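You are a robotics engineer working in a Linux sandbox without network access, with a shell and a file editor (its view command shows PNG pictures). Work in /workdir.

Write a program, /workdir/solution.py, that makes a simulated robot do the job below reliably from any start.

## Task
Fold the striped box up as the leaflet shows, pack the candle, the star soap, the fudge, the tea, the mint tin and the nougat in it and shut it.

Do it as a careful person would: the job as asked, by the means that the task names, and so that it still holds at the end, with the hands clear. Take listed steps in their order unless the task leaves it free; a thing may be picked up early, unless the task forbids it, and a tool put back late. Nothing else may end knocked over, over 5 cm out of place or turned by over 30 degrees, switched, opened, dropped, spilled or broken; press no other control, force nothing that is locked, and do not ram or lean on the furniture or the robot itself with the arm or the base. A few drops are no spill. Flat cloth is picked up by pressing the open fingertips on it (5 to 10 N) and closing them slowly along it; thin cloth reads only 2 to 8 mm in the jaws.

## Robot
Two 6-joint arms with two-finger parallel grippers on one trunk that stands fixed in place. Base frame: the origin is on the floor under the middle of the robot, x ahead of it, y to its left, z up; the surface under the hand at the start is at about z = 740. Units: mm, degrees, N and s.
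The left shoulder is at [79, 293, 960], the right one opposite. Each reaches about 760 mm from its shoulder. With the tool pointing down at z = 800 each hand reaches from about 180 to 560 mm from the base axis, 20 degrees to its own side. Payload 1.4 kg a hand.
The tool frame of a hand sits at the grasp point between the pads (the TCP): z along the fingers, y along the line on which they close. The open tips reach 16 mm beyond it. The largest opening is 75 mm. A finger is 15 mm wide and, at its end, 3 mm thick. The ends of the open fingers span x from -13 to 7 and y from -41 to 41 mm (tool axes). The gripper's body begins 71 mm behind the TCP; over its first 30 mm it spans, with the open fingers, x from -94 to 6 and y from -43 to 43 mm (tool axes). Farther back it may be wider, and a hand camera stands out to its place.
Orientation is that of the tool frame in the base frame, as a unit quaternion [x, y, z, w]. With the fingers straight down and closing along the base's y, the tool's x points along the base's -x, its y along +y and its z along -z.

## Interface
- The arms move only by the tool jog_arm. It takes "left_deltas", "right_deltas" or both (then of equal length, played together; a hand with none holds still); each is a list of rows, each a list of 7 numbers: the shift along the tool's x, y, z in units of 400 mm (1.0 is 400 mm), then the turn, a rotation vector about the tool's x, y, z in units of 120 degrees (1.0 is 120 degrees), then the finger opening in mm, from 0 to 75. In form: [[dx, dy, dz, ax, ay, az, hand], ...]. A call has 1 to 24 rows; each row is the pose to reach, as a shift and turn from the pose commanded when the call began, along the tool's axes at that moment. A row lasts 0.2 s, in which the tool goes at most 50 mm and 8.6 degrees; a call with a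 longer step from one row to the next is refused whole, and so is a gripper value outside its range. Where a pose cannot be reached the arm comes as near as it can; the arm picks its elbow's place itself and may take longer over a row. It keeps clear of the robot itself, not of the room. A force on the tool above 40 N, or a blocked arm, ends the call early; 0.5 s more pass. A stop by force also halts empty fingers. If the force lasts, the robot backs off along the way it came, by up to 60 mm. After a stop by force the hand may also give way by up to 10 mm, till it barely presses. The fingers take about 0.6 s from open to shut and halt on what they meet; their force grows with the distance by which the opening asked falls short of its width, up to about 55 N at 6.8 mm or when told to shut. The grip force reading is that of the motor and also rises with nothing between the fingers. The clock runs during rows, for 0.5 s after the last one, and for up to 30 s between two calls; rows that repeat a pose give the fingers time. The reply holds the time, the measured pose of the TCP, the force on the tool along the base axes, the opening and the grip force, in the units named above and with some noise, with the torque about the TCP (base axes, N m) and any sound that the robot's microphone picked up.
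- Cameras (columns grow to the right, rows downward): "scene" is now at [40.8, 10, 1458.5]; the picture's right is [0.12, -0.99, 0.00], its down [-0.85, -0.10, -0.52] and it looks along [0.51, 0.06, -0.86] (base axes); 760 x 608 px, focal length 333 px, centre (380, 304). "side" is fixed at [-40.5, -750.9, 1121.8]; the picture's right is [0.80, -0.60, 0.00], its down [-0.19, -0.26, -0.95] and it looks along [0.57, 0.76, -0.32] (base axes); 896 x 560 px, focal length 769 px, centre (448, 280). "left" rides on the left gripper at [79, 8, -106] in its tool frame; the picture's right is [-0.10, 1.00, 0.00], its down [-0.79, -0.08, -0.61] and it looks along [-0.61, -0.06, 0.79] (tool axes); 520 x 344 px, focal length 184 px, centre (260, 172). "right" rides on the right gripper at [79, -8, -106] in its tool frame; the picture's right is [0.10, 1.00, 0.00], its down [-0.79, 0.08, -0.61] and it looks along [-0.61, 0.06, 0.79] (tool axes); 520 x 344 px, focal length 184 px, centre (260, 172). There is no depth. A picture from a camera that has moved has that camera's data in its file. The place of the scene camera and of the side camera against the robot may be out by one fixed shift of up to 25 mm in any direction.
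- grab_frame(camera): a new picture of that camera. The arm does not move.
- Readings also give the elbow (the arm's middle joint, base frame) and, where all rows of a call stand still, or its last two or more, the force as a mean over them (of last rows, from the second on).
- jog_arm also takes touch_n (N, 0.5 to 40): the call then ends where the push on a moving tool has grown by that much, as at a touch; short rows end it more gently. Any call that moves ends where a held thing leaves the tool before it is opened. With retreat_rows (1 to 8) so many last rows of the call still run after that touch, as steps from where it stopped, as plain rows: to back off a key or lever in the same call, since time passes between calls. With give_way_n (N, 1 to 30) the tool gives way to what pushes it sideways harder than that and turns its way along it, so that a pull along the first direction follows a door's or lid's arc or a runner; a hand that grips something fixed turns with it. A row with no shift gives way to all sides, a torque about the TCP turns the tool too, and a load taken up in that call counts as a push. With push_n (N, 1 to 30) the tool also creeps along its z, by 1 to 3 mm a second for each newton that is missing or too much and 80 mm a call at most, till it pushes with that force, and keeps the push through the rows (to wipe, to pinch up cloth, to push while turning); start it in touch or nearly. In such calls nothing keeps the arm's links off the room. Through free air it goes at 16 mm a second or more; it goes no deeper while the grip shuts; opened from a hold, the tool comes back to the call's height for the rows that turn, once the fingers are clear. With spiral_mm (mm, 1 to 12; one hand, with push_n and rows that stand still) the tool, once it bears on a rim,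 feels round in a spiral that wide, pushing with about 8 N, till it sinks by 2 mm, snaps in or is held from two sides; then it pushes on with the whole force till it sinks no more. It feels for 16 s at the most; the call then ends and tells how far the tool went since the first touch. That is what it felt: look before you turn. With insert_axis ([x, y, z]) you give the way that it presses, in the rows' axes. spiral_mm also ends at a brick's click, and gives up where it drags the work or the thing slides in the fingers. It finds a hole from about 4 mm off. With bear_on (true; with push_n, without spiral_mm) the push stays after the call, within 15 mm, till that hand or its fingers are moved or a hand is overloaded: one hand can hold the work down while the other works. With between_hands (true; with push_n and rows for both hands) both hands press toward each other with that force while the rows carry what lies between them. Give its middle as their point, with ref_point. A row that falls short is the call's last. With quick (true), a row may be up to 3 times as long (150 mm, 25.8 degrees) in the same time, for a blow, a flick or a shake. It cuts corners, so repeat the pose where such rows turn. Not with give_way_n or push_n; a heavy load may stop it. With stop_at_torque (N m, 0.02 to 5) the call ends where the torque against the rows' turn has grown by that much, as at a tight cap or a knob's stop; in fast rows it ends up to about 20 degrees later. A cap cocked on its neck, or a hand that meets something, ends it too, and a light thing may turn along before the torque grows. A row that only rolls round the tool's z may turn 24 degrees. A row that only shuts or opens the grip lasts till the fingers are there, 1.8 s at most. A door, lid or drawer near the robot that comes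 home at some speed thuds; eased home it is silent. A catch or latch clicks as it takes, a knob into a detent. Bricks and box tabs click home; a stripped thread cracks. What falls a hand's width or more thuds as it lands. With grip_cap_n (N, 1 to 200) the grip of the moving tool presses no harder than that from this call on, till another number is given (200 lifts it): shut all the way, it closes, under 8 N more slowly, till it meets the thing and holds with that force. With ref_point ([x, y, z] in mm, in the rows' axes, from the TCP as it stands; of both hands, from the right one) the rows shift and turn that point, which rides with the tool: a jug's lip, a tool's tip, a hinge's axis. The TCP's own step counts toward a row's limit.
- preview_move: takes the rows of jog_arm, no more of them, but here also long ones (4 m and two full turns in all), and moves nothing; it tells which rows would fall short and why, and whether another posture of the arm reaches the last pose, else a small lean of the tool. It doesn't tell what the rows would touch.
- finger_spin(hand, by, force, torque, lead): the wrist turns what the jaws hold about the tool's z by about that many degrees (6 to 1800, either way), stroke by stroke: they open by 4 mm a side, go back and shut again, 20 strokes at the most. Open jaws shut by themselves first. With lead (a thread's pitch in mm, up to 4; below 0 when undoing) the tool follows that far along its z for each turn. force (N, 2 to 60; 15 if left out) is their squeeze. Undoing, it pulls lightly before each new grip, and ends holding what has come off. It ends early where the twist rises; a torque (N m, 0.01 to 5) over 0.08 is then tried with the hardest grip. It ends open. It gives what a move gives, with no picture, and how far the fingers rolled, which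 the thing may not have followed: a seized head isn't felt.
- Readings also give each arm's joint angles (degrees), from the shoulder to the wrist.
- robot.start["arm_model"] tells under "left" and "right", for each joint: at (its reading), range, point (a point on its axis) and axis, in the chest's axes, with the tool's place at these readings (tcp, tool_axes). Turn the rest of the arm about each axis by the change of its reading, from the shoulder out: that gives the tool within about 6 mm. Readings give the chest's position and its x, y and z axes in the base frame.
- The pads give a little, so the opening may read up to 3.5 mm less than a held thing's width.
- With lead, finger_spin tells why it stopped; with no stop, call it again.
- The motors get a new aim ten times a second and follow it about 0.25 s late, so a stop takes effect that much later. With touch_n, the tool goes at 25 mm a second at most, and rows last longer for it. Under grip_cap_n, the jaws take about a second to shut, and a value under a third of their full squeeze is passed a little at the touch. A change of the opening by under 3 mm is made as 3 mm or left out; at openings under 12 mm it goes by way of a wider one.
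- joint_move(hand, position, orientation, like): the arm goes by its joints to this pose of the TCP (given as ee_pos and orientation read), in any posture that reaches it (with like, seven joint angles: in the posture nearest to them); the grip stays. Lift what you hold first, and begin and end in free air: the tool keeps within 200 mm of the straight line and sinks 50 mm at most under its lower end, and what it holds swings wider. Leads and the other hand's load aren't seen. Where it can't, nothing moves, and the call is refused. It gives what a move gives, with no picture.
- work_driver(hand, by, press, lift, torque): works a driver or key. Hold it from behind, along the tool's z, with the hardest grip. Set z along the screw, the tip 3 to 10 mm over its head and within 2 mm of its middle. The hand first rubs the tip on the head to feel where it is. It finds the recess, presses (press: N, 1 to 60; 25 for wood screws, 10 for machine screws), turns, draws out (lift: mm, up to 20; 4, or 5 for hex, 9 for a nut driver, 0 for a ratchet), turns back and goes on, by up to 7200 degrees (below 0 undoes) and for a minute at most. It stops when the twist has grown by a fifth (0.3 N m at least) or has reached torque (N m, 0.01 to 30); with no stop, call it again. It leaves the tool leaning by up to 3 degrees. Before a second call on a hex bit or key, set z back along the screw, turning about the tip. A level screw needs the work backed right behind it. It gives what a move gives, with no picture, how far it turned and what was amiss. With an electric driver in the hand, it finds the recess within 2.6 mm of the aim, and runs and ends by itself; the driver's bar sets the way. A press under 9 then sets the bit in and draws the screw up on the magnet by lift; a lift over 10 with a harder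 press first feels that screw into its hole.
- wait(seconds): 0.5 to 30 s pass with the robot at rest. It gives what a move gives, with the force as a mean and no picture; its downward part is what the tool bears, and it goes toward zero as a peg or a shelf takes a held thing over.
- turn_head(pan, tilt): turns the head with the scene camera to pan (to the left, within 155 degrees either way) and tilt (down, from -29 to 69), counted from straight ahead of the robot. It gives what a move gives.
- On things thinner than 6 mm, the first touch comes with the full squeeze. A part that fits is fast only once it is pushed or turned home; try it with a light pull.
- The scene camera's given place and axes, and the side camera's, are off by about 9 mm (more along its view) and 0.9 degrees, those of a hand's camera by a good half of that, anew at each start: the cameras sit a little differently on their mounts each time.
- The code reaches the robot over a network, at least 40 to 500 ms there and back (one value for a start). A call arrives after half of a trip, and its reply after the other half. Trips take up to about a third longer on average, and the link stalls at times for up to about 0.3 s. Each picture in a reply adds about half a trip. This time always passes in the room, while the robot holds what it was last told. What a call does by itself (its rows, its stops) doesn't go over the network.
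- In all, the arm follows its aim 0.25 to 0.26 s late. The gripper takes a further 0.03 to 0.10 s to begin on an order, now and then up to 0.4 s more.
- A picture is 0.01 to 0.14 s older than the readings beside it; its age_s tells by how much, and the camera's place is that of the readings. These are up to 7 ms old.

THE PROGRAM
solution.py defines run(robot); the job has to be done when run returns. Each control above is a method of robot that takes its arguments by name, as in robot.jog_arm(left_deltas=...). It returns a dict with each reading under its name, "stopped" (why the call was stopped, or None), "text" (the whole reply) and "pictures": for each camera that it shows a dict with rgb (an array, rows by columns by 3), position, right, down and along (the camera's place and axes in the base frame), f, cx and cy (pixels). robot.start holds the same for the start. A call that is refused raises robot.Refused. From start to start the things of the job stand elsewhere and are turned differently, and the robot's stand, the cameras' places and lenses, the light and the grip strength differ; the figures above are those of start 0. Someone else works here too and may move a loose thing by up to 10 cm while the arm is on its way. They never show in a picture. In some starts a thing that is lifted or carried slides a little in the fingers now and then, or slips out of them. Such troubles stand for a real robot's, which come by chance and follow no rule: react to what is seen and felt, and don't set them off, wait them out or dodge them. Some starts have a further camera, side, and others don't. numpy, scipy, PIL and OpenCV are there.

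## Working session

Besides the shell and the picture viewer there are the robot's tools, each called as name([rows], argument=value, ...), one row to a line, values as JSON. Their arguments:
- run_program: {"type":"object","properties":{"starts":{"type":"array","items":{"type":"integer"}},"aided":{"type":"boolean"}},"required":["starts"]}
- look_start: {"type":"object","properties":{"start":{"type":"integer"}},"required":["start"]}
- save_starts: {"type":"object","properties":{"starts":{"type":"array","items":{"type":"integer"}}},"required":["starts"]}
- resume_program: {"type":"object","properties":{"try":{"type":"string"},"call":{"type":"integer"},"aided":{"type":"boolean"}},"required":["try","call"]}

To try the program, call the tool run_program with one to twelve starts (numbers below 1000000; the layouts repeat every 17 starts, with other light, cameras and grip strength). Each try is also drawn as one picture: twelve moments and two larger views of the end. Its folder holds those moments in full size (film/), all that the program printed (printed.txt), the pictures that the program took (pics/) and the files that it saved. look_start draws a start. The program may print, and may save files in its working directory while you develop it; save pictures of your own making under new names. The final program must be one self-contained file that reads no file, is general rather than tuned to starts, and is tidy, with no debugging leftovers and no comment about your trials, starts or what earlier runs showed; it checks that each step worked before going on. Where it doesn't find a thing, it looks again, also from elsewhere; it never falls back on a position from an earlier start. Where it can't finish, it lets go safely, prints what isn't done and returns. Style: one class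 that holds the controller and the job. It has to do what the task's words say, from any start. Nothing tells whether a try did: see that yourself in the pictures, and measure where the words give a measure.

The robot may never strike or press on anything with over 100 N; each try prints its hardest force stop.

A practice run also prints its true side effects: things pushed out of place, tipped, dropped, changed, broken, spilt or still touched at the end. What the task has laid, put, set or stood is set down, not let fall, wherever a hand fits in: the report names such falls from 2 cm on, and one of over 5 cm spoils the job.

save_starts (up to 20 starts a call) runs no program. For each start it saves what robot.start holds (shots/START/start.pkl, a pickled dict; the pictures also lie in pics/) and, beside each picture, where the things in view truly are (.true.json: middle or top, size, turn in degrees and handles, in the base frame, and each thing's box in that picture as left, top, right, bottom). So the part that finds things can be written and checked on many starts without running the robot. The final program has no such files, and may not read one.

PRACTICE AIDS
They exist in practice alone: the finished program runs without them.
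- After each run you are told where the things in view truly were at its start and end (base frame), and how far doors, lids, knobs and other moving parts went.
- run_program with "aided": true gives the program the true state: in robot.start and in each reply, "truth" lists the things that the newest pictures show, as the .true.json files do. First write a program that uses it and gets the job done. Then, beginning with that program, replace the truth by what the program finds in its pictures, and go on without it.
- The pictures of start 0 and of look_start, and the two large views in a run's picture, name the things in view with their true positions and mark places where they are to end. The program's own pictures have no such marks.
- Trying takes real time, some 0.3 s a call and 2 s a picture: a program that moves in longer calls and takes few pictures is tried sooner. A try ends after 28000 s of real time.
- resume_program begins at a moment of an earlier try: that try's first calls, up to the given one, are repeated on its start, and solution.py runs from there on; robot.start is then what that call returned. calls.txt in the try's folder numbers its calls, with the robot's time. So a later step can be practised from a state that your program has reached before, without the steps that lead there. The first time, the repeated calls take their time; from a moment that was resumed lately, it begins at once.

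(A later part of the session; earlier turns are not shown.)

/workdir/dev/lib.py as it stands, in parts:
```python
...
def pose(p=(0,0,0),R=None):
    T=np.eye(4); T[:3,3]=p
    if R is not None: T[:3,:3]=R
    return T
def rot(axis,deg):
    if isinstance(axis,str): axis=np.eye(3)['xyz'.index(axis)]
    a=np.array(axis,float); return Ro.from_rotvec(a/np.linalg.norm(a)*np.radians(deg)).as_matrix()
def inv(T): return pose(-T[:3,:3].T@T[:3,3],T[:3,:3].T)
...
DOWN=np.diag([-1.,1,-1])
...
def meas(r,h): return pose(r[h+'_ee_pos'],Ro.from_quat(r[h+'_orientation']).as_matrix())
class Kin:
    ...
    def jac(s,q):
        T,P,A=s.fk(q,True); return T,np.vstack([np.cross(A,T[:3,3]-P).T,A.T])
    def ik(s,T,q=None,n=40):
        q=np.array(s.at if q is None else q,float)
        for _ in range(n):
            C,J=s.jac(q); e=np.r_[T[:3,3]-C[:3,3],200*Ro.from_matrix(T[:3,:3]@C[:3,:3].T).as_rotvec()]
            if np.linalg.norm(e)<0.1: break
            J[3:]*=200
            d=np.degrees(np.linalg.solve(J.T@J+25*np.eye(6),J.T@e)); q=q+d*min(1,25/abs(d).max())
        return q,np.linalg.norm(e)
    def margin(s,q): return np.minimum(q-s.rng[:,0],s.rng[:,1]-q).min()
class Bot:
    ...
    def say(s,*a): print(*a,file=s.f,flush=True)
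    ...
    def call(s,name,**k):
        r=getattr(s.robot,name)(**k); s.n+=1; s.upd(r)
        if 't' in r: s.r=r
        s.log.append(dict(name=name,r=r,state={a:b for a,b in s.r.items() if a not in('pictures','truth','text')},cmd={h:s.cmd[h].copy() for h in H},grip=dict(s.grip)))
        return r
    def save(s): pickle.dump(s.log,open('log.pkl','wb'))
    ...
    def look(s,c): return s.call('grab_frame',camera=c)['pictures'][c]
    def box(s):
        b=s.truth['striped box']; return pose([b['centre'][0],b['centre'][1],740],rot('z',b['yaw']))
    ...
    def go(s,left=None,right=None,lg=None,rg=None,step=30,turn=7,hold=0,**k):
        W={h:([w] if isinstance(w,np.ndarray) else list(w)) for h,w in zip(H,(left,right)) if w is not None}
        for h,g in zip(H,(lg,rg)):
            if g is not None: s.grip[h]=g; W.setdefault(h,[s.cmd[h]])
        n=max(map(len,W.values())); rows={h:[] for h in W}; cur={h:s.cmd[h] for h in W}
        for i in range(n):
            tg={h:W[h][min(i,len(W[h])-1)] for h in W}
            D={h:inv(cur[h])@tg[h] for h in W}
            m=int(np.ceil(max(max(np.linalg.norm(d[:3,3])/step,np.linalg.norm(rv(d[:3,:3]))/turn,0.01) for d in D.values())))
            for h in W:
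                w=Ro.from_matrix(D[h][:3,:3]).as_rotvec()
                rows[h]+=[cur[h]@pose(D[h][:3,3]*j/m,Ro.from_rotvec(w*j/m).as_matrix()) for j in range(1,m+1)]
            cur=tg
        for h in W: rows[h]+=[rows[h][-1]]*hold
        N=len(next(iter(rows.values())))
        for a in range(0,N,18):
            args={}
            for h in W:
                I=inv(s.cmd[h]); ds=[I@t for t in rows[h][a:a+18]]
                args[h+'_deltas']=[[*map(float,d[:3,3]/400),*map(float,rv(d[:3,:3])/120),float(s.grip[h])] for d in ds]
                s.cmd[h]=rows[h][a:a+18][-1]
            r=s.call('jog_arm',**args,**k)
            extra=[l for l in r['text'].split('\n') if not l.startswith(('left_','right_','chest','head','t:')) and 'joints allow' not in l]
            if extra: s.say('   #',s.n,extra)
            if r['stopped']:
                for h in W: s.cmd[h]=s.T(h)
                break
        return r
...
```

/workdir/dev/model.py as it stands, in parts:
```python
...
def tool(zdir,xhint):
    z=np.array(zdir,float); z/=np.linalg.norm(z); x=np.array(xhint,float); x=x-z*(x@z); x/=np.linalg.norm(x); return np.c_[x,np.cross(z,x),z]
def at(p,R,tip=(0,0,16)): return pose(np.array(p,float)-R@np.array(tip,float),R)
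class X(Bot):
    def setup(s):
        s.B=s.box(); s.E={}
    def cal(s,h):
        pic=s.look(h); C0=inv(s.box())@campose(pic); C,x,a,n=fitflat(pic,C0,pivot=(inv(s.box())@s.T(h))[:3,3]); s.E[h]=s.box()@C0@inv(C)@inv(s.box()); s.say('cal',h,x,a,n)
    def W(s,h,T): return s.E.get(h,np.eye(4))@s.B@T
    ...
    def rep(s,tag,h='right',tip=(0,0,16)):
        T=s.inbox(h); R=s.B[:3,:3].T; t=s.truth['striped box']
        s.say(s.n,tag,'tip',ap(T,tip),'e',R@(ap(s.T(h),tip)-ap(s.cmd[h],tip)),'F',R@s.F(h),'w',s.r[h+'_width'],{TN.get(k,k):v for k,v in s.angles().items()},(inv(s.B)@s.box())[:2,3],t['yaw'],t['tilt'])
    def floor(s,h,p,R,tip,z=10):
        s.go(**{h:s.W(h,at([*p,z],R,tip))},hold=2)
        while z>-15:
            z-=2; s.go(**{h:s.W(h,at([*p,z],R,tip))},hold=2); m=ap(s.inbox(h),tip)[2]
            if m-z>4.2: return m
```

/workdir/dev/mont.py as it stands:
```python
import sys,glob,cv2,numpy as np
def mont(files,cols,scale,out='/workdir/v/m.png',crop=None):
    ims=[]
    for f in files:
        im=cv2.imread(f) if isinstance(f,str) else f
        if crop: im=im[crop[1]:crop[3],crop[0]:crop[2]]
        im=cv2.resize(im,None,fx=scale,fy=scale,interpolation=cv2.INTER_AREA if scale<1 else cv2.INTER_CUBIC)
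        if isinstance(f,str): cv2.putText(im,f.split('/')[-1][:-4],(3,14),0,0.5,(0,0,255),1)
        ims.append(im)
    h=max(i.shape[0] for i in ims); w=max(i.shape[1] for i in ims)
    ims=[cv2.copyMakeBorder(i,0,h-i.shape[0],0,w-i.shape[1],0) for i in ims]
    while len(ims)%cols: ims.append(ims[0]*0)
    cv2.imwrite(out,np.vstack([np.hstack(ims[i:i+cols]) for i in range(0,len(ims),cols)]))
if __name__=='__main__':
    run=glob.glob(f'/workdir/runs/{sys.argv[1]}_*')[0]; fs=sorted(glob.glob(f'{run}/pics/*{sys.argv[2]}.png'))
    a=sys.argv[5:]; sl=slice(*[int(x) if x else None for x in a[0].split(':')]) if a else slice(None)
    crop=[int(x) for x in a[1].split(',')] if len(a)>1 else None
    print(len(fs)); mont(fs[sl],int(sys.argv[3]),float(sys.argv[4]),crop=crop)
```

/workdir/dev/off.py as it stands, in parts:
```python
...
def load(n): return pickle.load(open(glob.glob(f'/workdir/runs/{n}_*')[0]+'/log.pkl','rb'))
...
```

run_program(starts=[12], aided=true)

```text
start 12: the program ran to its end; ended at 72 s after 55 calls; force stops 0; side effects: treats is still touched; picture: runs/009_start12/film.png
truly, at the start (base frame, mm): striped box middle [349.0, -190.0, 741.0], turned 172.0 degrees; candle middle [415.0, 219.0, 759.0], turned 26.0 degrees; striped box inside top [349.0, -192.0, 742.0], turned 172.0 degrees; star soap middle [479.0, 247.0, 758.0], turned 13.0 degrees; fudge middle [444.0, 144.0, 758.0], turned 109.0 degrees; tea middle [509.0, 170.0, 759.0], turned 28.0 degrees; mint tin middle [474.0, 70.0, 758.0], turned 10.0 degrees; nougat middle [539.0, 96.0, 758.0], turned 116.0 degrees; striped box front wall middle [363.0, -96.0, 741.0], turned to -0.0 degrees (shut 90.0, open 0.0); striped box wall top middle [367.0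, -68.0, 741.0], turned to -0.0 degrees (shut 90.0, open 0.0); striped box inner wall middle [371.0, -40.0, 741.0], turned to -0.0 degrees (shut 90.0, open 0.0); striped box right front ear middle [248.0, -78.0, 741.0], turned to -0.0 degrees (shut 90.0, open 0.0); striped box right side middle [233.0, -173.0, 741.0], turned to -0.0 degrees (shut 90.0, open 0.0); treats board middle [477.0, 157.0, 744.0], turned 22.0 degrees; striped box left front ear middle [479.0, -112.0, 741.0], turned to -0.0 degrees (shut 90.0, open 0.0); striped box left side middle [465.0, -207.0, 741.0], turned to -0.0 degrees (shut 90.0, open 0.0)
truly, at the end (base frame, mm): striped box middle [351.0, -195.0, 741.0], turned 172.0 degrees; candle middle [415.0, 219.0, 759.0], turned 26.0 degrees; striped box inside top [350.0, -196.0, 742.0], turned 172.0 degrees; star soap middle [479.0, 247.0, 758.0], turned 13.0 degrees; fudge middle [444.0, 144.0, 758.0], turned 109.0 degrees; tea middle [509.0, 170.0, 759.0], turned 28.0 degrees; mint tin middle [474.0, 70.0, 758.0], turned 10.0 degrees; nougat middle [539.0, 96.0, 758.0], turned 116.0 degrees; striped box left side middle [466.0, -212.0, 741.0], turned to 0.0 degrees (shut 90.0, open 0.0); striped box right side middle [235.0, -178.0, 741.0], turned to 0.1 degrees (shut 90.0, open 0.0); striped box left back ear middle [452.0, -306.0, 741.0], turned to 0.0 degrees (shut 90.0, open 0.0); striped box front wall middle [364.0, -100.0, 741.0], turned to 0.0 degrees (shut 90.0, open 0.0); striped box right front ear middle [249.0, -83.0, 741.0], turned to 0.0 degrees (shut 90.0, open 0.0); striped box wall top middle [369.0, -72.0, 741.0], turned to -0.0 degrees (shut 90.0, open 0.0); striped box back wall middle [337.0, -290.0, 741.0],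 turned to 0.0 degrees (shut 90.0, open 0.0); striped box left front ear middle [480.0, -116.0, 741.0], turned to 0.0 degrees (shut 90.0, open 0.0)
truly, parts that move: striped box front wall turns from 90 (shut) to 0 (open) degrees: -0 at the start, -0 to -0 on the way, 0 at the end; striped box wall top turns from 90 (shut) to 0 (open) degrees: -0 at the start, -0 to -0 on the way, -0 at the end; striped box inner wall turns from 90 (shut) to 0 (open) degrees: -0 at the start, -0 to -0 on the way, -0 at the end; striped box right front ear turns from 90 (shut) to 0 (open) degrees: -0 at the start, -0 to -0 on the way, 0 at the end; striped box right side turns from 90 (shut) to 0 (open) degrees: -0 at the start, -0 to 0.1 on the way, 0.1 at the end; striped box left front ear turns from 90 (shut) to 0 (open) degrees: -0 at the start, -0 to -0 on the way, 0 at the end; striped box left side turns from 90 (shut) to 0 (open) degrees: -0 at the start, -0 to -0 on the way, 0 at the end; striped box left back ear turns from 90 (shut) to 0 (open) degrees: 0 at the start, 0 to 0 on the way, 0 at the end
```

```bash
cd /workdir; cut -c1-420 runs/009*/log.txt; python3 dev/mont.py 009 side 3 1.5 1: 300,200,640,440
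```

```text
0 0 left hand would fall short: row 4, 5, 6 (row 4: the arm would meet the other arm; short by 8.0 mm and 0.0 degrees; no clear posture reaches the last pose from here; it does with the tool turned by [-15.0, 0.0, 0.0] degrees about the base axes)
right hand would fall short: row 5, 6 (row 5: the arm would meet the other arm; short by 11.0 mm and 0.0 degrees; another posture of the arm reaches the last pose)
-90 90 left hand would fall short: row 1, 2 (row 1: the arm would meet the other arm; short by 61.0 mm and 29.0 degrees; no clear posture reaches the last pose from here)
right hand would fall short: row 1 (row 1: the arm would meet the other arm; short by 42.0 mm and 22.0 degrees; another posture of the arm reaches the last pose)
45 -45 left hand would fall short: row 7, 8, 9 (row 7: the arm would meet the other arm; short by 8.0 mm and 0.0 degrees; another posture of the arm reaches the last pose)
right hand would fall short: row 8, 9 (row 8: the arm would meet the other arm; short by 10.0 mm and 0.0 degrees; another posture of the arm reaches the last pose)
-90 -45 every row is in reach
cal left [-10.7 -16.3  -5.   -1.3  -1.6   0.9] 104 108
cal right [-1.6  5.4  4.3  1.3 -2.2 -2.4] 82 95
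[ 12.5  56.6  67.   70.3  85.  -70.4]
22 floor tip [-148.7   32.     2.6] e [0.4 2.1 4.5] F [ 1.  -0.1  7.6] w 74.9 {} [0. 0.] 172.0 0
24 u-149 tip [-149.3   32.3    4.2] e [-0.4  2.3 -0.4] F [-2.1 -0.9  0.7] w 74.9 {} [0. 0.] 172.0 0
25 u-145 tip [-148.8   31.     4.2] e [-3.9  0.8 -0.3] F [-4.7 -1.5  2.3] w 74.9 {} [-0.1  1. ] 172.0 0
26 u-140 tip [-148.4   30.3    4.4] e [-8.4 -0.   0.1] F [-5.9 -1.5  1.4] w 74.9 {} [-0.1  1. ] 172.0 0
27 u-135 tip [-147.7   30.3    4.5] e [-12.7  -0.2   0.4] F [-6.3 -1.   1.8] w 74.9 {} [-0.1  1. ] 172.0 0
28 u-128 tip [-142.8   29.5    4.8] e [-14.7  -1.1   0.7] F [-6.4 -0.9  1.4] w 74.9 {} [-0.1  1. ] 172.0 0
31 z3 tip [-142.8   29.4    4.9] e [-14.7  -1.2  -0.2] F [-4.9 -0.1 -0.1] w 74.9 {} [-0.1  1. ] 172.0 0
32 z4 tip [-142.8   29.     5.2] e [-14.8  -1.7  -0.8] F [-6.4 -0.8 -1.4] w 74.9 {} [-0.1  1. ] 172.0 0
33 z5 tip [-142.6   28.4    6.1] e [-14.6  -2.2  -0.9] F [-5.8 -0.7 -1.6] w 74.9 {} [-0.1  1. ] 172.0 0
34 z6 tip [-130.2   29.7    7.9] e [-2.2 -0.4 -0.6] F [-2.7 -0.6 -0.9] w 74.9 {} [-0.1  1. ] 172.0 0
35 z8 tip [-128.8   31.1    9.7] e [-0.9  1.  -0.9] F [-3.6 -1.3 -1.4] w 74.9 {} [-0.1  1. ] 172.0 0
36 z10 tip [-128.2   31.3   11. ] e [-0.4  1.3 -1.6] F [-1.8 -0.8 -1.6] w 74.9 {} [-0.1  1. ] 172.0 0
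37 z13 tip [-128.6   31.    14.1] e [-0.7  0.9 -1.5] F [-0.2  0.  -2. ] w 74.9 {} [-0.1  1. ] 172.0 0
38 z16 tip [-128.5   30.9   16.8] e [-0.6  0.8 -1.8] F [-3.1 -1.  -1.3] w 74.9 {} [-0.1  1. ] 172.0 0
39 z20 tip [-127.8   31.    21.1] e [ 0.1  1.  -1.5] F [-3.4 -0.9 -1.7] w 74.9 {} [-0.1  1. ] 172.0 0
42 a40 tip [-121.3   32.4   24.9] e [ 0.2  2.4 -0.8] F [-3.4 -1.3 -1.1] w 74.9 {} [-0.1  1. ] 172.0 0
43 a60 tip [-109.6   31.5   34.5] e [ 1.3  1.6 -0.2] F [-4.  -0.8 -1.4] w 74.9 {} [-0.1  1. ] 172.0 0
44 a80 tip [-97.5  31.8  39.2] e [ 0.4  1.8 -0.2] F [-3.6 -1.3 -0.9] w 74.9 {} [-0.1  1. ] 172.0 0
45 a90 tip [-89.6  32.2  39.5] e [ 1.3  2.2 -0.6] F [-3.2 -0.8 -1.1] w 74.9 {} [-0.3  2. ] 172.0 0
48 a80 tip [-98.9  29.5  41. ] e [-0.9 -0.5  1.6] F [3.5 1.6 0.4] w 74.9 {} [-0.3  2. ] 172.0 0
49 a70 tip [-105.    30.    38.4] e [-0.3 -0.   0.8] F [4.  1.1 0.8] w 74.9 {} [-0.3  2. ] 172.0 0
50 a60 tip [-111.5   30.1   36.8] e [-0.4  0.1  2.2] F [3.7 0.7 0.7] w 74.9 {} [-0.3  2. ] 172.0 0
51 a45 tip [-119.    29.7   29.5] e [ 0.3 -0.2  1.2] F [4.3 1.3 0.9] w 74.9 {} [-0.3  2. ] 172.0 0
52 a30 tip [-123.5   30.9   20.6] e [2.1 1.  0.5] F [3.8 0.9 1.1] w 74.9 {} [-0.3  2. ] 172.0 0
53 a15 tip [-128.5   30.9   12.2] e [1.2 0.9 1.8] F [2.7 0.5 1.3] w 74.9 {} [-0.3  2. ] 172.0 0
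6
```

View /workdir/v/m.png

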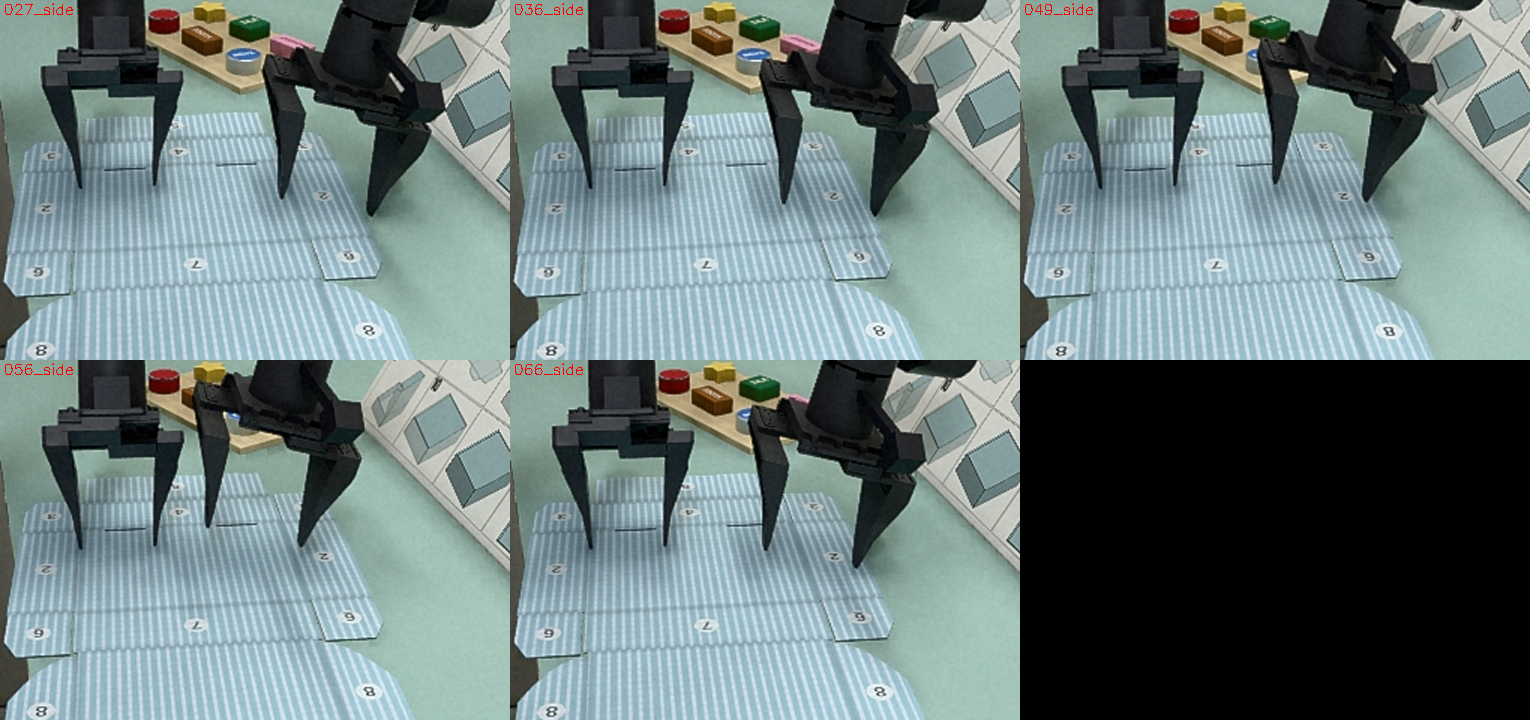

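```bash
cd /workdir; cat > solution.py <<'E'
import sys; sys.path.insert(0,'/workdir/dev')
from model import *
def run(robot):
    b=X(robot); b.setup(); W=b.W
    RL=tool([0,.7,-1],[0,-1,0])
    def ori(tl,roll=0): return rot('x',roll)@tool([np.sin(np.radians(tl)),0,-np.cos(np.radians(tl))],[0,1,0])
    tip=(-2,-37.5,16)
    b.go(left=pose([330,100,900],DOWN),right=W('right',at([-150,90,120],ori(15),tip)),lg=60,rg=75)
    b.go(left=W('left',at([50,-10,40],RL)),hold=2); b.cal('left'); 
    z=b.floor('left',(50,-10),RL,(0,0,16)); b.go(left=W('left',at([50,-10,z-11],RL)),hold=2)
    b.go(right=W('right',at([-148,30,20],ori(15),tip)),hold=2); b.cal('right'); b.B=b.box()
    for tl,roll,g in [(15,0,75),(6,0,75),(28,0,75),(8,15,75),(8,-15,75)]:
        R=ori(tl,roll); v=10
        b.go(right=W('right',at([-148,v,15],R,tip)),hold=2)
        z0=b.floor('right',(-147,v),R,tip,z=8); b.rep(f'--- tilt {tl} roll {roll} floor',tip=tip)
        for D,dz in ((20,0.5),(45,0)):
            b.go(right=[W('right',at([-147,v,z0+12],R,tip)),W('right',at([-147,v,z0+dz],R,tip))],hold=2)
            b.go(right=W('right',at([-143+D,v,z0+dz],R,tip)),hold=2,step=8); b.rep(f'push{D}',tip=tip)
            b.go(right=W('right',at([-143+D,v,z0+14],R,tip)),step=8); b.rep(f'lift',tip=tip)
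            if abs(b.truth['left side']['now'])>2:
                b.look('side')
                b.go(right=[W('right',at(p,R,tip)) for p in ([-165,v,z0+5],[-165,v,45],[-125,v,45],[-130,v,z0-2],[-130,v,z0+15])],hold=1); b.rep('flat',tip=tip)
            b.B=b.box()
    b.save()
E
```

```text
(no output)
```

run_program(starts=[12], aided=true)

```text
start 12: the program ran to its end; ended at 114 s after 75 calls; force stops 0; side effects: treats is still touched; picture: runs/010_start12/film.png
truly, at the start (base frame, mm): striped box middle [349.0, -190.0, 741.0], turned 172.0 degrees; candle middle [415.0, 219.0, 759.0], turned 26.0 degrees; striped box inside top [349.0, -192.0, 742.0], turned 172.0 degrees; star soap middle [479.0, 247.0, 758.0], turned 13.0 degrees; fudge middle [444.0, 144.0, 758.0], turned 109.0 degrees; tea middle [509.0, 170.0, 759.0], turned 28.0 degrees; mint tin middle [474.0, 70.0, 758.0], turned 10.0 degrees; nougat middle [539.0, 96.0, 758.0], turned 116.0 degrees; striped box front wall middle [363.0, -96.0, 741.0], turned to -0.0 degrees (shut 90.0, open 0.0); striped box wall top middle [367.0, -68.0, 741.0], turned to -0.0 degrees (shut 90.0, open 0.0); striped box inner wall middle [371.0, -40.0, 741.0], turned to -0.0 degrees (shut 90.0, open 0.0); striped box right front ear middle [248.0, -78.0, 741.0], turned to -0.0 degrees (shut 90.0, open 0.0); striped box right side middle [233.0, -173.0, 741.0], turned to -0.0 degrees (shut 90.0, open 0.0); treats board middle [477.0, 157.0, 744.0], turned 22.0 degrees; striped box left front ear middle [479.0, -112.0, 741.0], turned to -0.0 degrees (shut 90.0, open 0.0); striped box left side middle [465.0, -207.0, 741.0], turned to -0.0 degrees (shut 90.0, open 0.0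)
truly, at the end (base frame, mm): striped box middle [336.0, -200.0, 741.0], turned 173.0 degrees; candle middle [415.0, 219.0, 759.0], turned 26.0 degrees; striped box inside top [336.0, -201.0, 742.0], turned 173.0 degrees; star soap middle [479.0, 247.0, 758.0], turned 13.0 degrees; fudge middle [444.0, 144.0, 758.0], turned 109.0 degrees; tea middle [509.0, 170.0, 759.0], turned 28.0 degrees; mint tin middle [474.0, 70.0, 758.0], turned 10.0 degrees; nougat middle [539.0, 96.0, 758.0], turned 116.0 degrees; striped box left side middle [452.0, -214.0, 742.0], turned to 1.6 degrees (shut 90.0, open 0.0); striped box right side middle [220.0, -186.0, 741.0], turned to 0.3 degrees (shut 90.0, open 0.0); striped box front wall middle [347.0, -105.0, 741.0], turned to 0.0 degrees (shut 90.0, open 0.0); striped box left back ear middle [440.0, -308.0, 742.0], turned to 0.2 degrees (shut 90.0, open 0.0); striped box back wall middle [325.0, -295.0, 741.0], turned to 0.0 degrees (shut 90.0, open 0.0); striped box right front ear middle [231.0, -90.0, 741.0], turned to 0.0 degrees (shut 90.0, open 0.0); striped box wall top middle [351.0, -77.0, 741.0], turned to -0.0 degrees (shut 90.0, open 0.0); striped box right back ear middle [209.0, -280.0, 741.0], turned to 0.0 degrees (shut 90.0, open 0.0)
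truly, parts that move: striped box front wall turns from 90 (shut) to 0 (open) degrees: -0 at the start, -0 to -0 on the way, 0 at the end; striped box wall top turns from 90 (shut) to 0 (open) degrees: -0 at the start, -0 to -0 on the way, -0 at the end; striped box inner wall turns from 90 (shut) to 0 (open) degrees: -0 at the start, -0 to -0 on the way, -0 at the end; striped box right front ear turns from 90 (shut) to 0 (open) degrees: -0 at the start, -0 to 0.1 on the way, 0 at the end; striped box right side turns from 90 (shut) to 0 (open) degrees: -0 at the start, -0 to 0.3 on the way, 0.3 at the end; striped box left front ear turns from 90 (shut) to 0 (open) degrees: -0 at the start, -0 to -0 on the way, 0 at the end; striped box left side turns from 90 (shut) to 0 (open) degrees: -0 at the start, -0 to 13.5 on the way, 1.6 at the end; striped box left back ear turns from 90 (shut) to 0 (open) degrees: 0 at the start, 0 to 0.2 on the way, 0.2 at the end
```

```bash
cd /workdir; cut -c1-220 runs/010*/log.txt
```

```text
cal left [-10.6 -16.8  -5.8  -1.4  -1.6   0.8] 96 103
cal right [-1.7  5.5  4.3  1.3 -2.3 -2.5] 84 95
18 --- tilt 15 roll 0 floor tip [-147.4   11.8    2.6] e [-0.3  1.9  4.6] F [1.2 0.4 6.1] w 74.9 {} [-0.1  1. ] 172.0 0
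20 push20 tip [-143.    10.4    3.9] e [-19.9  -0.4   1.6] F [-7.3 -1.   3.6] w 74.9 {} [-0.1  1. ] 172.0 0
21 lift tip [-125.5   11.9   13.8] e [-2.7  1.7 -2.7] F [-1.5 -0.2 -1.2] w 74.9 {'side-': 1.2} [-0.1  1. ] 172.0 0
23 push45 tip [-140.1    7.1    4.4] e [-41.8  -4.6   3.5] F [-10.5   0.8   0.8] w 74.9 {'side-': 0.8} [1.  0.1] 172.0 0
24 lift tip [-134.1    6.5   14.9] e [-35.9  -5.   -0.2] F [-8.3  2.  -1.5] w 74.9 {'side-': 11.8} [7.8 2.1] 173.0 0
26 flat tip [-130.5   11.1   15.7] e [-0.6  1.  -1.9] F [ 0.1  0.1 -1.3] w 74.9 {} [8.6 3.2] 173.0 0
33 --- tilt 6 roll 0 floor tip [-147.6   11.3    3.4] e [-0.5  1.4  5.4] F [ 1.8 -0.6 10.7] w 74.9 {} [0. 0.] 173.0 0
35 push20 tip [-143.4    7.7    6.1] e [-20.1  -3.1   3. ] F [-7.5 -0.8 -1.6] w 74.9 {} [-1.1  0.9] 173.0 0
36 lift tip [-123.2   11.4   15.9] e [-0.3  1.3 -1.5] F [ 0.4 -1.1 -1.5] w 74.9 {'side-': 0.8} [-1.1  0.9] 173.0 0
38 push45 tip [-139.9    7.6   11.8] e [-41.4  -4.   10.1] F [-10.3  -0.2   5.5] w 74.9 {'side-': 7.8} [1.  0.1] 173.0 0
39 lift tip [-133.4    7.4   21.1] e [-35.1  -4.    5.1] F [-8.   0.1 -0.9] w 74.9 {'side-': 13.5} [6.9 0.9] 173.0 0
41 flat tip [-128.9   10.9   16.4] e [ 1.   0.9 -2.1] F [-2.2 -1.9 -1.3] w 74.9 {} [6.8 1.8] 173.0 0
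49 --- tilt 28 roll 0 floor tip [-147.2   11.1    1.5] e [-0.   1.3  5.4] F [-6.9 -3.3 10.4] w 74.9 {} [0. 0.] 173.0 0
51 push20 tip [-144.1    8.6    2.7] e [-21.   -2.3   1.6] F [-8.1 -2.   7. ] w 74.9 {} [0. 0.] 173.0 0
52 lift tip [-127.9   10.5   13.5] e [-5.   0.2 -1.8] F [-1.8 -1.2 -0.6] w 74.9 {'side-': 2.8} [0. 0.] 173.0 0
   # 54 ['right hand out of reach, approached as far as the arm can: row 2 (row 2: joint 4 at its end (1 is at the shoulder); short by 15.0 mm and 0.0 degrees)']
54 flat tip [-158.6    6.6    6.3] e [-28.8  -4.9  -8.9] F [-6.8 -2.8 -1.8] w 74.9 {'side-': 2.8} [0. 0.] 173.0 0
   # 55 ['right hand out of reach, approached as far as the arm can: row 1 (row 1: joint 4 at its end (1 is at the shoulder); short by 16.0 mm and 0.0 degrees)']
56 push45 tip [-101.3   14.1    7.2] e [-3.3  4.1  5.8] F [-5.  -1.2 -1.4] w 74.9 {'side-': 1.6} [0. 0.] 173.0 0
57 lift tip [-103.2   12.    20.7] e [-5.1  1.9  5.4] F [-4.2 -1.1 -2.4] w 74.9 {'side-': 1.6} [0. 0.] 173.0 0
60 --- tilt 8 roll 15 floor tip [-149.1   10.8   14.2] e [-1.9  0.9  8.2] F [2.4 1.6 1.2] w 74.9 {'side-': 1.6} [0. 0.] 173.0 0
62 push20 tip [-126.7   10.8   21.6] e [-3.4  0.8  7. ] F [-3.2 -1.7 -1.7] w 74.9 {'side-': 1.6} [-1.  -0.1] 173.0 0
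63 lift tip [-126.8   10.7   33.7] e [-3.6  0.6  5.6] F [-0.7 -0.1 -1.7] w 74.9 {'side-': 1.6} [-1.  -0.1] 173.0 0
65 push45 tip [-101.6   11.8   22.7] e [-3.4  1.9  8.6] F [-3.1 -1.5 -1.8] w 74.9 {'side-': 1.6} [0. 0.] 173.0 0
66 lift tip [-101.8   11.4   34.4] e [-3.6  1.4  6.3] F [-0.5  1.  -1.3] w 74.9 {'side-': 1.6} [0. 0.] 173.0 0
69 --- tilt 8 roll -15 floor tip [-151.3   12.3   15.8] e [-4.   2.4  9.9] F [1.  0.1 1.4] w 74.9 {'side-': 1.6} [-0.1  1. ] 173.0 0
71 push20 tip [-127.1   11.9   22.5] e [-3.9  1.9  6.4] F [-3.5 -0.6 -1.6] w 74.9 {'side-': 1.6} [-0.1  1. ] 173.0 0
72 lift tip [-128.    11.    34.6] e [-4.8  0.9  5. ] F [-0.7  0.7 -2.1] w 74.9 {'side-': 1.6} [-0.1  1. ] 173.0 0
74 push45 tip [-102.2   12.1   22.5] e [-4.1  2.1  6.8] F [-3.5 -0.5 -1.2] w 74.9 {'side-': 1.6} [0. 0.] 173.0 0
75 lift tip [-102.5   12.2   35.2] e [-4.3  2.1  5.6] F [-3.  -0.8 -0.9] w 74.9 {'side-': 1.6} [0. 0.] 173.0 0
```

```bash
cd /workdir/dev; python3 - <<'E'
from off import *
np.set_printoptions(precision=2,suppress=True,linewidth=200)
am=pickle.load(open('../shots/12/start.pkl','rb'))['arm_model']
for h in H:
  K=Kin(am[h]); A=[];Bq=[]
  for run in ('007','009','010'):
    L=load(run)
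    for i,e in enumerate(L):
        if e['name']!='jog_arm' or (run=='010' and i>52): continue
        s=e['state']; q=np.array(s[h+'_joint angles'])[[0,1,3,4,5,6]]
        T,J=K.jac(q); M=meas(s,h); qc,_=K.ik(T@inv(M)@e['cmd'][h],q)
        tau=J.T@np.r_[np.array(s.get(h+'_mean force',s[h+'_wrist_force']))/1000,s[h+'_torque']]
        A.append(np.radians(q-qc)); Bq.append(tau)
  A=np.array(A);Bq=np.array(Bq)
  for j in range(6):
    c=np.polyfit(A[:,j],Bq[:,j],1); print(h,j,c,'range deg',np.degrees(A[:,j]).min().round(1),np.degrees(A[:,j]).max().round(1),'res',(Bq[:,j]-np.polyval(c,A[:,j])).std().round(2))
K=Kin(am['right'])
for run in ('004','006'):
    for e in load(run)[:25]:
        if e['name']!='jog_arm': continue
        h='right';s=e['state']; q=np.array(s[h+'_joint angles'])[[0,1,3,4,5,6]]
        T,J=K.jac(q); M=meas(s,h); qc,_=K.ik(T@inv(M)@e['cmd'][h],q)
        print(q-qc,J.T@np.r_[np.array(s.get(h+'_mean force',s[h+'_wrist_force']))/1000,s[h+'_torque']])
    break
E
```

```text
left 0 [236.15   0.22] range deg -0.4 0.1 res 0.27
left 1 [384.16   0.24] range deg -1.5 0.4 res 0.64
left 2 [154.63  -0.34] range deg -1.1 0.2 res 1.06
left 3 [5.53 0.06] range deg -0.4 2.7 res 0.3
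left 4 [ 9.72 -0.1 ] range deg -1.9 0.3 res 0.07
left 5 [5.63 0.07] range deg -0.3 0.7 res 0.05
right 0 [94.28 -0.02] range deg -0.5 0.1 res 0.33
right 1 [57.   -0.46] range deg -1.3 0.5 res 1.4
right 2 [62.22 -0.64] range deg -1.1 1.7 res 1.34
right 3 [18.79  0.13] range deg -7.4 1.1 res 0.78
right 4 [13.02  0.01] range deg -0.3 3.8 res 0.09
right 5 [12.54 -0.01] range deg -1.7 0.5 res 0.11
[-0.07 -0.27  0.74 -0.94  0.1  -0.18] [-0.1   0.52  1.4   0.85 -0.03  0.13]
[-0.13  0.15  0.32 -0.31  0.07 -0.27] [-0.06 -0.22 -0.56 -0.33  0.04 -0.03]
[-0.26 -0.06  0.32 -0.3   0.19  0.06] [-0.07 -0.22 -0.32 -0.14  0.03  0.  ]
[-0.23 -0.3   0.45 -0.61 -0.32 -0.35] [ 0.06  0.17  0.72  0.5  -0.04  0.02]
[ 0.19 -0.4   0.7  -0.48  0.02 -0.04] [ 0.18  0.19  0.74  0.52 -0.09  0.01]
[-0.2   0.06  0.14  0.11 -0.23 -0.39] [-0.04 -0.02 -0.62 -0.41  0.03 -0.02]
[ 0.34 -0.3   0.09 -0.08  0.06  0.07] [-0.04  0.3   0.97  0.67 -0.03 -0.06]
[-0.12 -0.14  0.11  0.27 -0.19 -0.29] [ 0.05  0.03 -0.79 -0.59 -0.05  0.06]
[-0.1  -0.63  0.51 -0.36  0.36  0.15] [-0.06  0.25  1.04  0.8   0.04 -0.01]
[-0.16 -0.82  1.43 -1.01 -0.21 -0.38] [ 0.11  0.8   1.68  1.33 -0.02 -0.12]
[-0.26 -0.08  0.77 -0.21 -0.22 -0.51] [ 0.23 -0.24 -1.19 -0.96 -0.08  0.1 ]
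[-0.28 -0.26  0.82 -0.35 -0.21 -0.45] [-0.06  0.08 -0.74 -0.62 -0.02  0.04]
```

```bash
cd /workdir; python3 - <<'E'
import re
s=open('dev/lib.py').read()
s=s.replace("        N=len(next(iter(rows.values())))\n","""        N=len(next(iter(rows.values())))
        for h in W:
            q=s.q(h)
            for t in rows[h]:
                q,e=s.kin[h].ik(t,q)
                if e>1 or s.kin[h].margin(q)<0.5: s.say('UNREACHABLE',h,t[:3,3],q,e); s.save(); raise RuntimeError('unreachable')
""")
open('dev/lib.py','w').write(s)
E
cat > solution.py <<'E'
import sys; sys.path.insert(0,'/workdir/dev')
from model import *
def run(robot):
    b=X(robot); b.setup(); W=b.W
    RL=tool([0,.7,-1],[0,-1,0])
    def ori(tl,roll=0): return rot('x',roll)@tool([np.sin(np.radians(tl)),0,-np.cos(np.radians(tl))],[0,1,0])
    tip=(-2,-37.5,16); R=ori(12); v=10
    b.go(left=pose([330,100,900],DOWN),right=W('right',at([-150,90,120],ori(15),tip)),lg=30,rg=75)
    b.go(left=W('left',at([65,-10,40],RL)),hold=2); b.cal('left'); 
    z=b.floor('left',(65,-10),RL,(0,0,16)); b.go(left=W('left',at([65,-10,z-12],RL)),hold=2)
    b.go(right=W('right',at([-148,v,20],R,tip)),hold=2); b.cal('right'); b.B=b.box()
    z0=b.floor('right',(-147,v),R,tip,z=8); b.rep('floor',tip=tip)
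    def mv(u,z,**k): b.go(right=W('right',at([u,v,z0+z],R,tip)),**{'step':8,**k}); b.rep(f'{u:.0f},{z:.0f}',tip=tip)
    mv(-147,0); mv(-108,0); mv(-108,5); mv(-108,10); mv(-110,15); mv(-112,20); mv(-112,25); b.look('side'); b.look('right')
    mv(-135,20); mv(-150,15); b.look('side')
    mv(-135,15);mv(-120,20); mv(-110,28); mv(-140,25); mv(-110,28); mv(-100,32); mv(-91,35); mv(-85,35); b.look('side'); b.look('right')
    mv(-100,35); mv(-115,32); mv(-135,30); b.call('wait',seconds=10); b.rep('waited',tip=tip); b.look('side'); b.look('right'); b.look('left')
    b.go(rg=10,hold=2); tip=(-2,-5,16)
    mv(-135,30); mv(-90,35); mv(-70,32); b.look('side'); mv(-120,35); b.call('wait',seconds=5); b.rep('waited',tip=tip)
    mv(-70,32); b.call('wait',seconds=10); mv(-120,35)
    mv(-70,32); mv(-60,25); b.look('side'); mv(-70,32); mv(-120,35); b.call('wait',seconds=20); b.rep('waited',tip=tip); b.look('side'); b.look('right'); b.look('left'); b.look('scene')
    b.save()
E
```

```text
(no output)
```

run_program(starts=[12], aided=true)

```text
start 12: the program ran to its end; ended at 125 s after 67 calls; force stops 0; side effects: treats is still touched; picture: runs/011_start12/film.png
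truly, at the start (base frame, mm): striped box middle [349.0, -190.0, 741.0], turned 172.0 degrees; candle middle [415.0, 219.0, 759.0], turned 26.0 degrees; striped box inside top [349.0, -192.0, 742.0], turned 172.0 degrees; star soap middle [479.0, 247.0, 758.0], turned 13.0 degrees; fudge middle [444.0, 144.0, 758.0], turned 109.0 degrees; tea middle [509.0, 170.0, 759.0], turned 28.0 degrees; mint tin middle [474.0, 70.0, 758.0], turned 10.0 degrees; nougat middle [539.0, 96.0, 758.0], turned 116.0 degrees; striped box front wall middle [363.0, -96.0, 741.0], turned to -0.0 degrees (shut 90.0, open 0.0); striped box wall top middle [367.0, -68.0, 741.0], turned to -0.0 degrees (shut 90.0, open 0.0); striped box inner wall middle [371.0, -40.0, 741.0], turned to -0.0 degrees (shut 90.0, open 0.0); striped box right front ear middle [248.0, -78.0, 741.0], turned to -0.0 degrees (shut 90.0, open 0.0); striped box right side middle [233.0, -173.0, 741.0], turned to -0.0 degrees (shut 90.0, open 0.0); treats board middle [477.0, 157.0, 744.0], turned 22.0 degrees; striped box left front ear middle [479.0, -112.0, 741.0], turned to -0.0 degrees (shut 90.0, open 0.0); striped box left side middle [465.0, -207.0, 741.0], turned to -0.0 degrees (shut 90.0, open 0.0)
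truly, at the end (base frame, mm): striped box middle [350.0, -201.0, 741.0], turned 172.0 degrees; candle middle [415.0, 219.0, 759.0], turned 26.0 degrees; striped box inside top [350.0, -202.0, 742.0], turned 172.0 degrees; star soap middle [479.0, 247.0, 758.0], turned 13.0 degrees; fudge middle [444.0, 144.0, 758.0], turned 109.0 degrees; tea middle [509.0, 170.0, 759.0], turned 28.0 degrees; mint tin middle [474.0, 70.0, 758.0], turned 10.0 degrees; nougat middle [539.0, 96.0, 758.0], turned 116.0 degrees; striped box left side middle [466.0, -217.0, 741.0], turned to 0.0 degrees (shut 90.0, open 0.0); striped box right side middle [234.0, -184.0, 741.0], turned to 0.1 degrees (shut 90.0, open 0.0); striped box right front ear middle [248.0, -88.0, 741.0], turned to 0.0 degrees (shut 90.0, open 0.0); striped box left back ear middle [452.0, -311.0, 741.0], turned to 0.1 degrees (shut 90.0, open 0.0); striped box front wall middle [364.0, -106.0, 741.0], turned to 0.0 degrees (shut 90.0, open 0.0); striped box left front ear middle [480.0, -122.0, 741.0], turned to -0.0 degrees (shut 90.0, open 0.0); striped box right back ear middle [221.0, -278.0, 741.0], turned to 0.2 degrees (shut 90.0, open 0.0); striped box wall top middle [368.0, -78.0, 741.0], turned to -0.0 degrees (shut 90.0, open 0.0)
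truly, parts that move: striped box front wall turns from 90 (shut) to 0 (open) degrees: -0 at the start, -0 to -0 on the way, 0 at the end; striped box wall top turns from 90 (shut) to 0 (open) degrees: -0 at the start, -0 to -0 on the way, -0 at the end; striped box inner wall turns from 90 (shut) to 0 (open) degrees: -0 at the start, -0 to -0 on the way, -0 at the end; striped box right front ear turns from 90 (shut) to 0 (open) degrees: -0 at the start, -0 to -0 on the way, 0 at the end; striped box right side turns from 90 (shut) to 0 (open) degrees: -0 at the start, -0 to 0.1 on the way, 0.1 at the end; striped box left front ear turns from 90 (shut) to 0 (open) degrees: -0 at the start, -0 to -0 on the way, -0 at the end; striped box left side turns from 90 (shut) to 0 (open) degrees: -0 at the start, -0 to 11.4 on the way, 0 at the end; striped box left back ear turns from 90 (shut) to 0 (open) degrees: 0 at the start, 0 to 0.1 on the way, 0.1 at the end
```

```bash
cd /workdir; cut -c1-220 runs/011*/log.txt; python3 dev/mont.py 011 side 4 1.2 1: 300,200,640,440
```

```text
cal left [-11.  -16.8  -5.6  -1.4  -1.5   1. ] 99 106
cal right [-2.3  6.3  2.8  1.3 -3.  -2.3] 79 87
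18 floor tip [-147.5   12.1    0.9] e [-0.4  2.2  4.8] F [-0.6 -0.9  9.2] w 74.9 {} [-0.1  1. ] 172.0 0
19 -147,0 tip [-147.3   12.3    2.5] e [-0.4  2.3  1.6] F [-3.7 -1.9  5.5] w 74.9 {} [-0.1  1. ] 172.0 0
20 -108,0 tip [-141.2    8.3    3.1] e [-33.  -3.   4.] F [-8.1 -1.3  3.3] w 74.9 {} [-0.1  1. ] 172.0 0
21 -108,5 tip [-140.1    8.7    4.4] e [-32.   -2.6   0.2] F [-5.3  0.5 -1.9] w 74.9 {} [0.9 1.1] 172.0 0
22 -108,10 tip [-139.9    8.7    9.8] e [-31.8  -2.5   0.6] F [-9.1  0.6 -1.7] w 74.9 {'side-': 6.2} [1.8 1.3] 172.0 0
23 -110,15 tip [-139.5    9.    14.3] e [-29.5  -2.2  -0. ] F [-5.6  1.2 -1.8] w 74.9 {'side-': 11.4} [1.7 2.3] 172.0 0
24 -112,20 tip [-113.8   11.7   18.7] e [-1.9  1.6 -2.1] F [-0.4  0.6 -1.9] w 74.9 {} [1.7 2.3] 172.0 0
25 -112,25 tip [-112.    11.1   23.6] e [-0.2  1.  -2.3] F [-0.5 -0.3 -1.8] w 74.9 {} [1.7 2.3] 172.0 0
28 -135,20 tip [-136.4    9.9   21.8] e [-1.4 -0.1  1. ] F [3.7 1.5 0.7] w 74.9 {} [1.7 2.3] 172.0 0
29 -150,15 tip [-151.2    8.9   16.1] e [-1.1 -1.1  0.3] F [4.2 1.5 0.6] w 74.9 {} [1.7 2.3] 172.0 0
31 -135,15 tip [-135.    11.3   13.9] e [-0.2  1.3 -2. ] F [-4.  -0.9 -0.7] w 74.9 {} [1.7 2.3] 172.0 0
32 -120,20 tip [-119.3   12.    19.1] e [ 0.6  2.  -1.8] F [-4.  -0.3 -1.8] w 74.9 {} [1.7 2.3] 172.0 0
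33 -110,28 tip [-109.5   12.1   27.7] e [ 0.4  2.  -1.3] F [-2.9 -1.  -0.7] w 74.9 {} [1.7 2.3] 172.0 0
34 -140,25 tip [-140.7   11.3   26.3] e [-0.7  1.3  0.4] F [ 2.8  0.5 -0.2] w 74.9 {} [1.7 2.3] 172.0 0
35 -110,28 tip [-109.3   13.8   27.7] e [ 0.4  3.8 -1.3] F [-4.1 -1.4 -1.3] w 74.9 {} [1.7 2.3] 172.0 0
36 -100,32 tip [-99.   11.6  31.6] e [ 0.8  1.6 -1.4] F [-3.9 -1.1 -0.5] w 74.9 {} [1.7 2.3] 172.0 0
37 -91,35 tip [-90.6  12.6  34.2] e [ 0.2  2.6 -1.7] F [-2.7 -0.6 -1.2] w 74.9 {} [1.7 2.3] 172.0 0
38 -85,35 tip [-84.   12.4  34.2] e [ 0.9  2.4 -1.8] F [-2.7 -0.4 -1.7] w 74.9 {} [1.7 2.3] 172.0 0
41 -100,35 tip [-100.7   10.6   37.1] e [-0.6  0.6  1.3] F [2.8 1.3 0.2] w 74.9 {} [1.7 2.3] 172.0 0
42 -115,32 tip [-114.8   10.4   34.1] e [0.3 0.5 1.3] F [3.7 0.9 0.9] w 74.9 {} [1.7 2.3] 172.0 0
43 -135,30 tip [-134.7    9.3   31.3] e [ 0.3 -0.7  0.4] F [4.1 1.1 0.9] w 74.9 {} [1.7 2.3] 172.0 0
44 waited tip [-135.1    9.3   31.3] e [-0.  -0.7  0.5] F [2.8 0.8 0.6] w 74.9 {} [0.6 3.1] 172.0 0
49 -135,30 tip [-133.9    8.8   31.1] e [ 1.2 -1.2  0.2] F [5.  2.  0.4] w 10.1 {} [0.6 3.1] 172.0 0
50 -90,35 tip [-89.3  11.8  35.1] e [ 0.5  1.8 -0.9] F [-3.  -2.5 -1. ] w 10.1 {} [0.6 3.1] 172.0 0
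51 -70,32 tip [-70.2  11.7  31.9] e [-0.3  1.7 -1. ] F [-1.8 -0.4 -0.6] w 10.1 {} [0.6 3.1] 172.0 0
53 -120,35 tip [-120.7    9.8   35.7] e [-0.7 -0.2 -0.1] F [5.2 1.4 0.8] w 10.1 {} [0.6 3.1] 172.0 0
54 waited tip [-121.     9.8   35.7] e [-1.  -0.3 -0.1] F [3.4 1.1 0.6] w 10.1 {} [0.6 3.1] 172.0 0
55 -70,32 tip [-70.3  12.1  31.4] e [-0.4  2.  -1.5] F [-2.4 -1.3 -0.4] w 10.1 {} [0.6 3.1] 172.0 0
57 -120,35 tip [-119.6   10.3   35.7] e [ 0.4  0.4 -0.2] F [4.6 1.1 1.7] w 10.1 {} [0.4 4.1] 172.0 0
58 -70,32 tip [-71.1  12.6  32.9] e [-1.2  2.5  0.1] F [-3.5 -1.6 -1.4] w 10.1 {} [0.4 4.1] 172.0 0
59 -60,25 tip [-60.5  12.8  25.4] e [-0.6  2.7 -0.5] F [-3.7 -1.6 -1.5] w 10.1 {} [0.4 4.1] 172.0 0
61 -70,32 tip [-71.7  10.4  33.7] e [-1.7  0.3  0.9] F [2.8 0.5 0.1] w 10.1 {} [0.4 4.1] 172.0 0
62 -120,35 tip [-120.3    9.1   35.6] e [-0.3 -0.9 -0.2] F [4.1 0.8 0.5] w 10.1 {} [0.4 4.1] 172.0 0
63 waited tip [-120.6    9.2   35.3] e [-0.6 -0.8 -0.5] F [2.4 0.8 0.5] w 10.1 {} [0.3 5.1] 172.0 0
8
```

View /workdir/v/m.png

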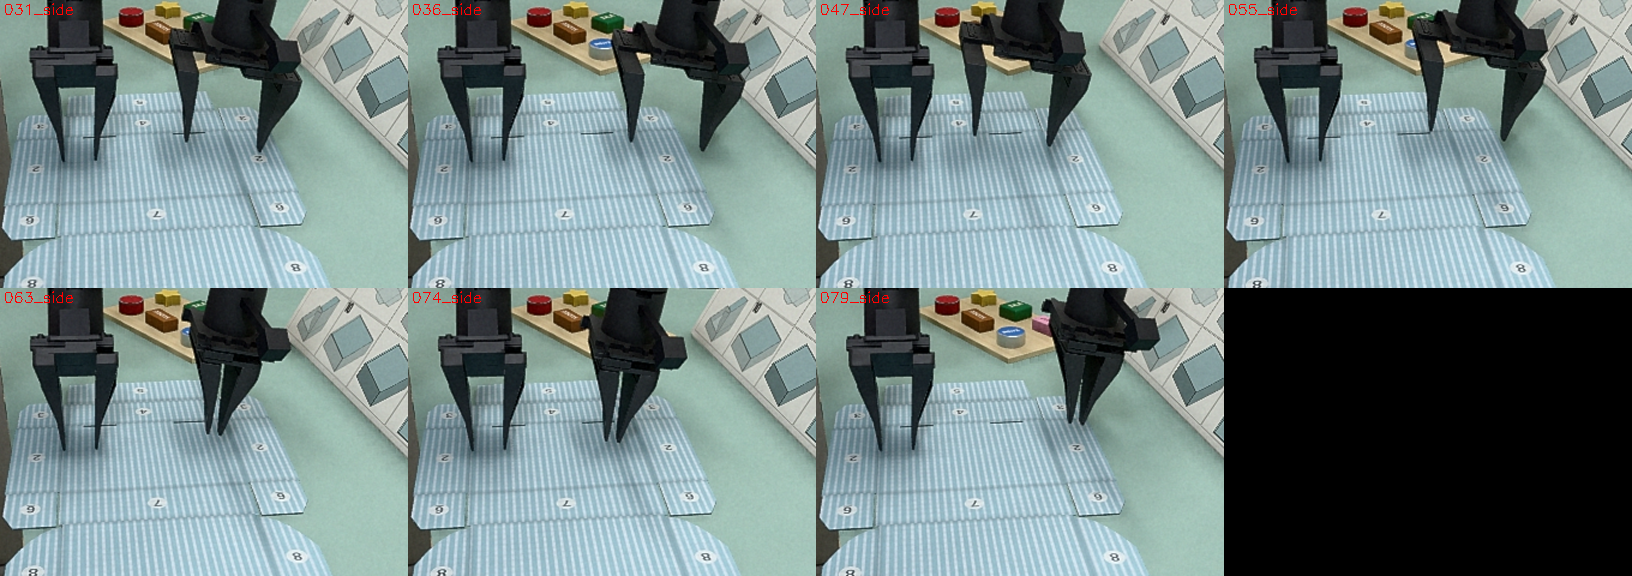

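```bash
cd /workdir; cat > solution.py <<'E'
import sys; sys.path.insert(0,'/workdir/dev')
from model import *
def run(robot):
    b=X(robot); b.setup(); W=b.W
    RL=tool([0,.7,-1],[0,-1,0])
    def ori(tl,roll=0): return rot('x',roll)@tool([np.sin(np.radians(tl)),0,-np.cos(np.radians(tl))],[0,1,0])
    tip=(-2,-37.5,16); R=ori(10); v=10
    b.go(left=pose([330,100,900],DOWN),right=W('right',at([-150,90,120],ori(15),tip)),lg=30,rg=75)
    b.go(left=W('left',at([55,-10,40],RL)),hold=2); b.cal('left'); 
    z=b.floor('left',(55,-10),RL,(0,0,16)); b.go(left=W('left',at([55,-10,z-14],RL)),hold=2)
    b.go(right=W('right',at([-148,v,20],R,tip)),hold=2); b.cal('right'); b.B=b.box()
    z0=b.floor('right',(-147,v),R,tip,z=8); b.rep('floor',tip=tip)
    def mv(u,z,**k): b.go(right=W('right',at([u,v,z0+z],R,tip)),**{'step':8,**k}); b.rep(f'{u:.0f},{z:.0f}',tip=tip)
    def arc(angs,pre=40):
        P=[]
        for a in np.radians(angs): P.append(W('right',at([-91-(52-pre)*np.cos(a),v,z0+(52-8)*np.sin(a)],R,tip)))
        b.go(right=P,step=30); b.rep(f'arc{angs}',tip=tip)
    for angs in ([15,30],[15,30,45],[15,30,45,60]):
        if b.truth['left side']['now']>5: break
        mv(-150,12);mv(-147,0); mv(-103,0); arc(angs); b.look('side'); mv(-150,25); b.B=b.box()
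    b.look('side'); b.look('right')
    mv(-152,4); mv(-130,4); mv(-125,12); mv(-115,22); mv(-150,20); mv(-130,20); mv(-110,28); mv(-140,25); mv(-110,28); mv(-100,32); mv(-91,35); mv(-85,35); b.look('side'); b.look('right')
    mv(-100,35); mv(-115,32); mv(-135,30); b.call('wait',seconds=10); b.rep('waited',tip=tip); b.look('side'); b.look('right'); b.look('left')
    b.save()
E
```

```text
(no output)
```

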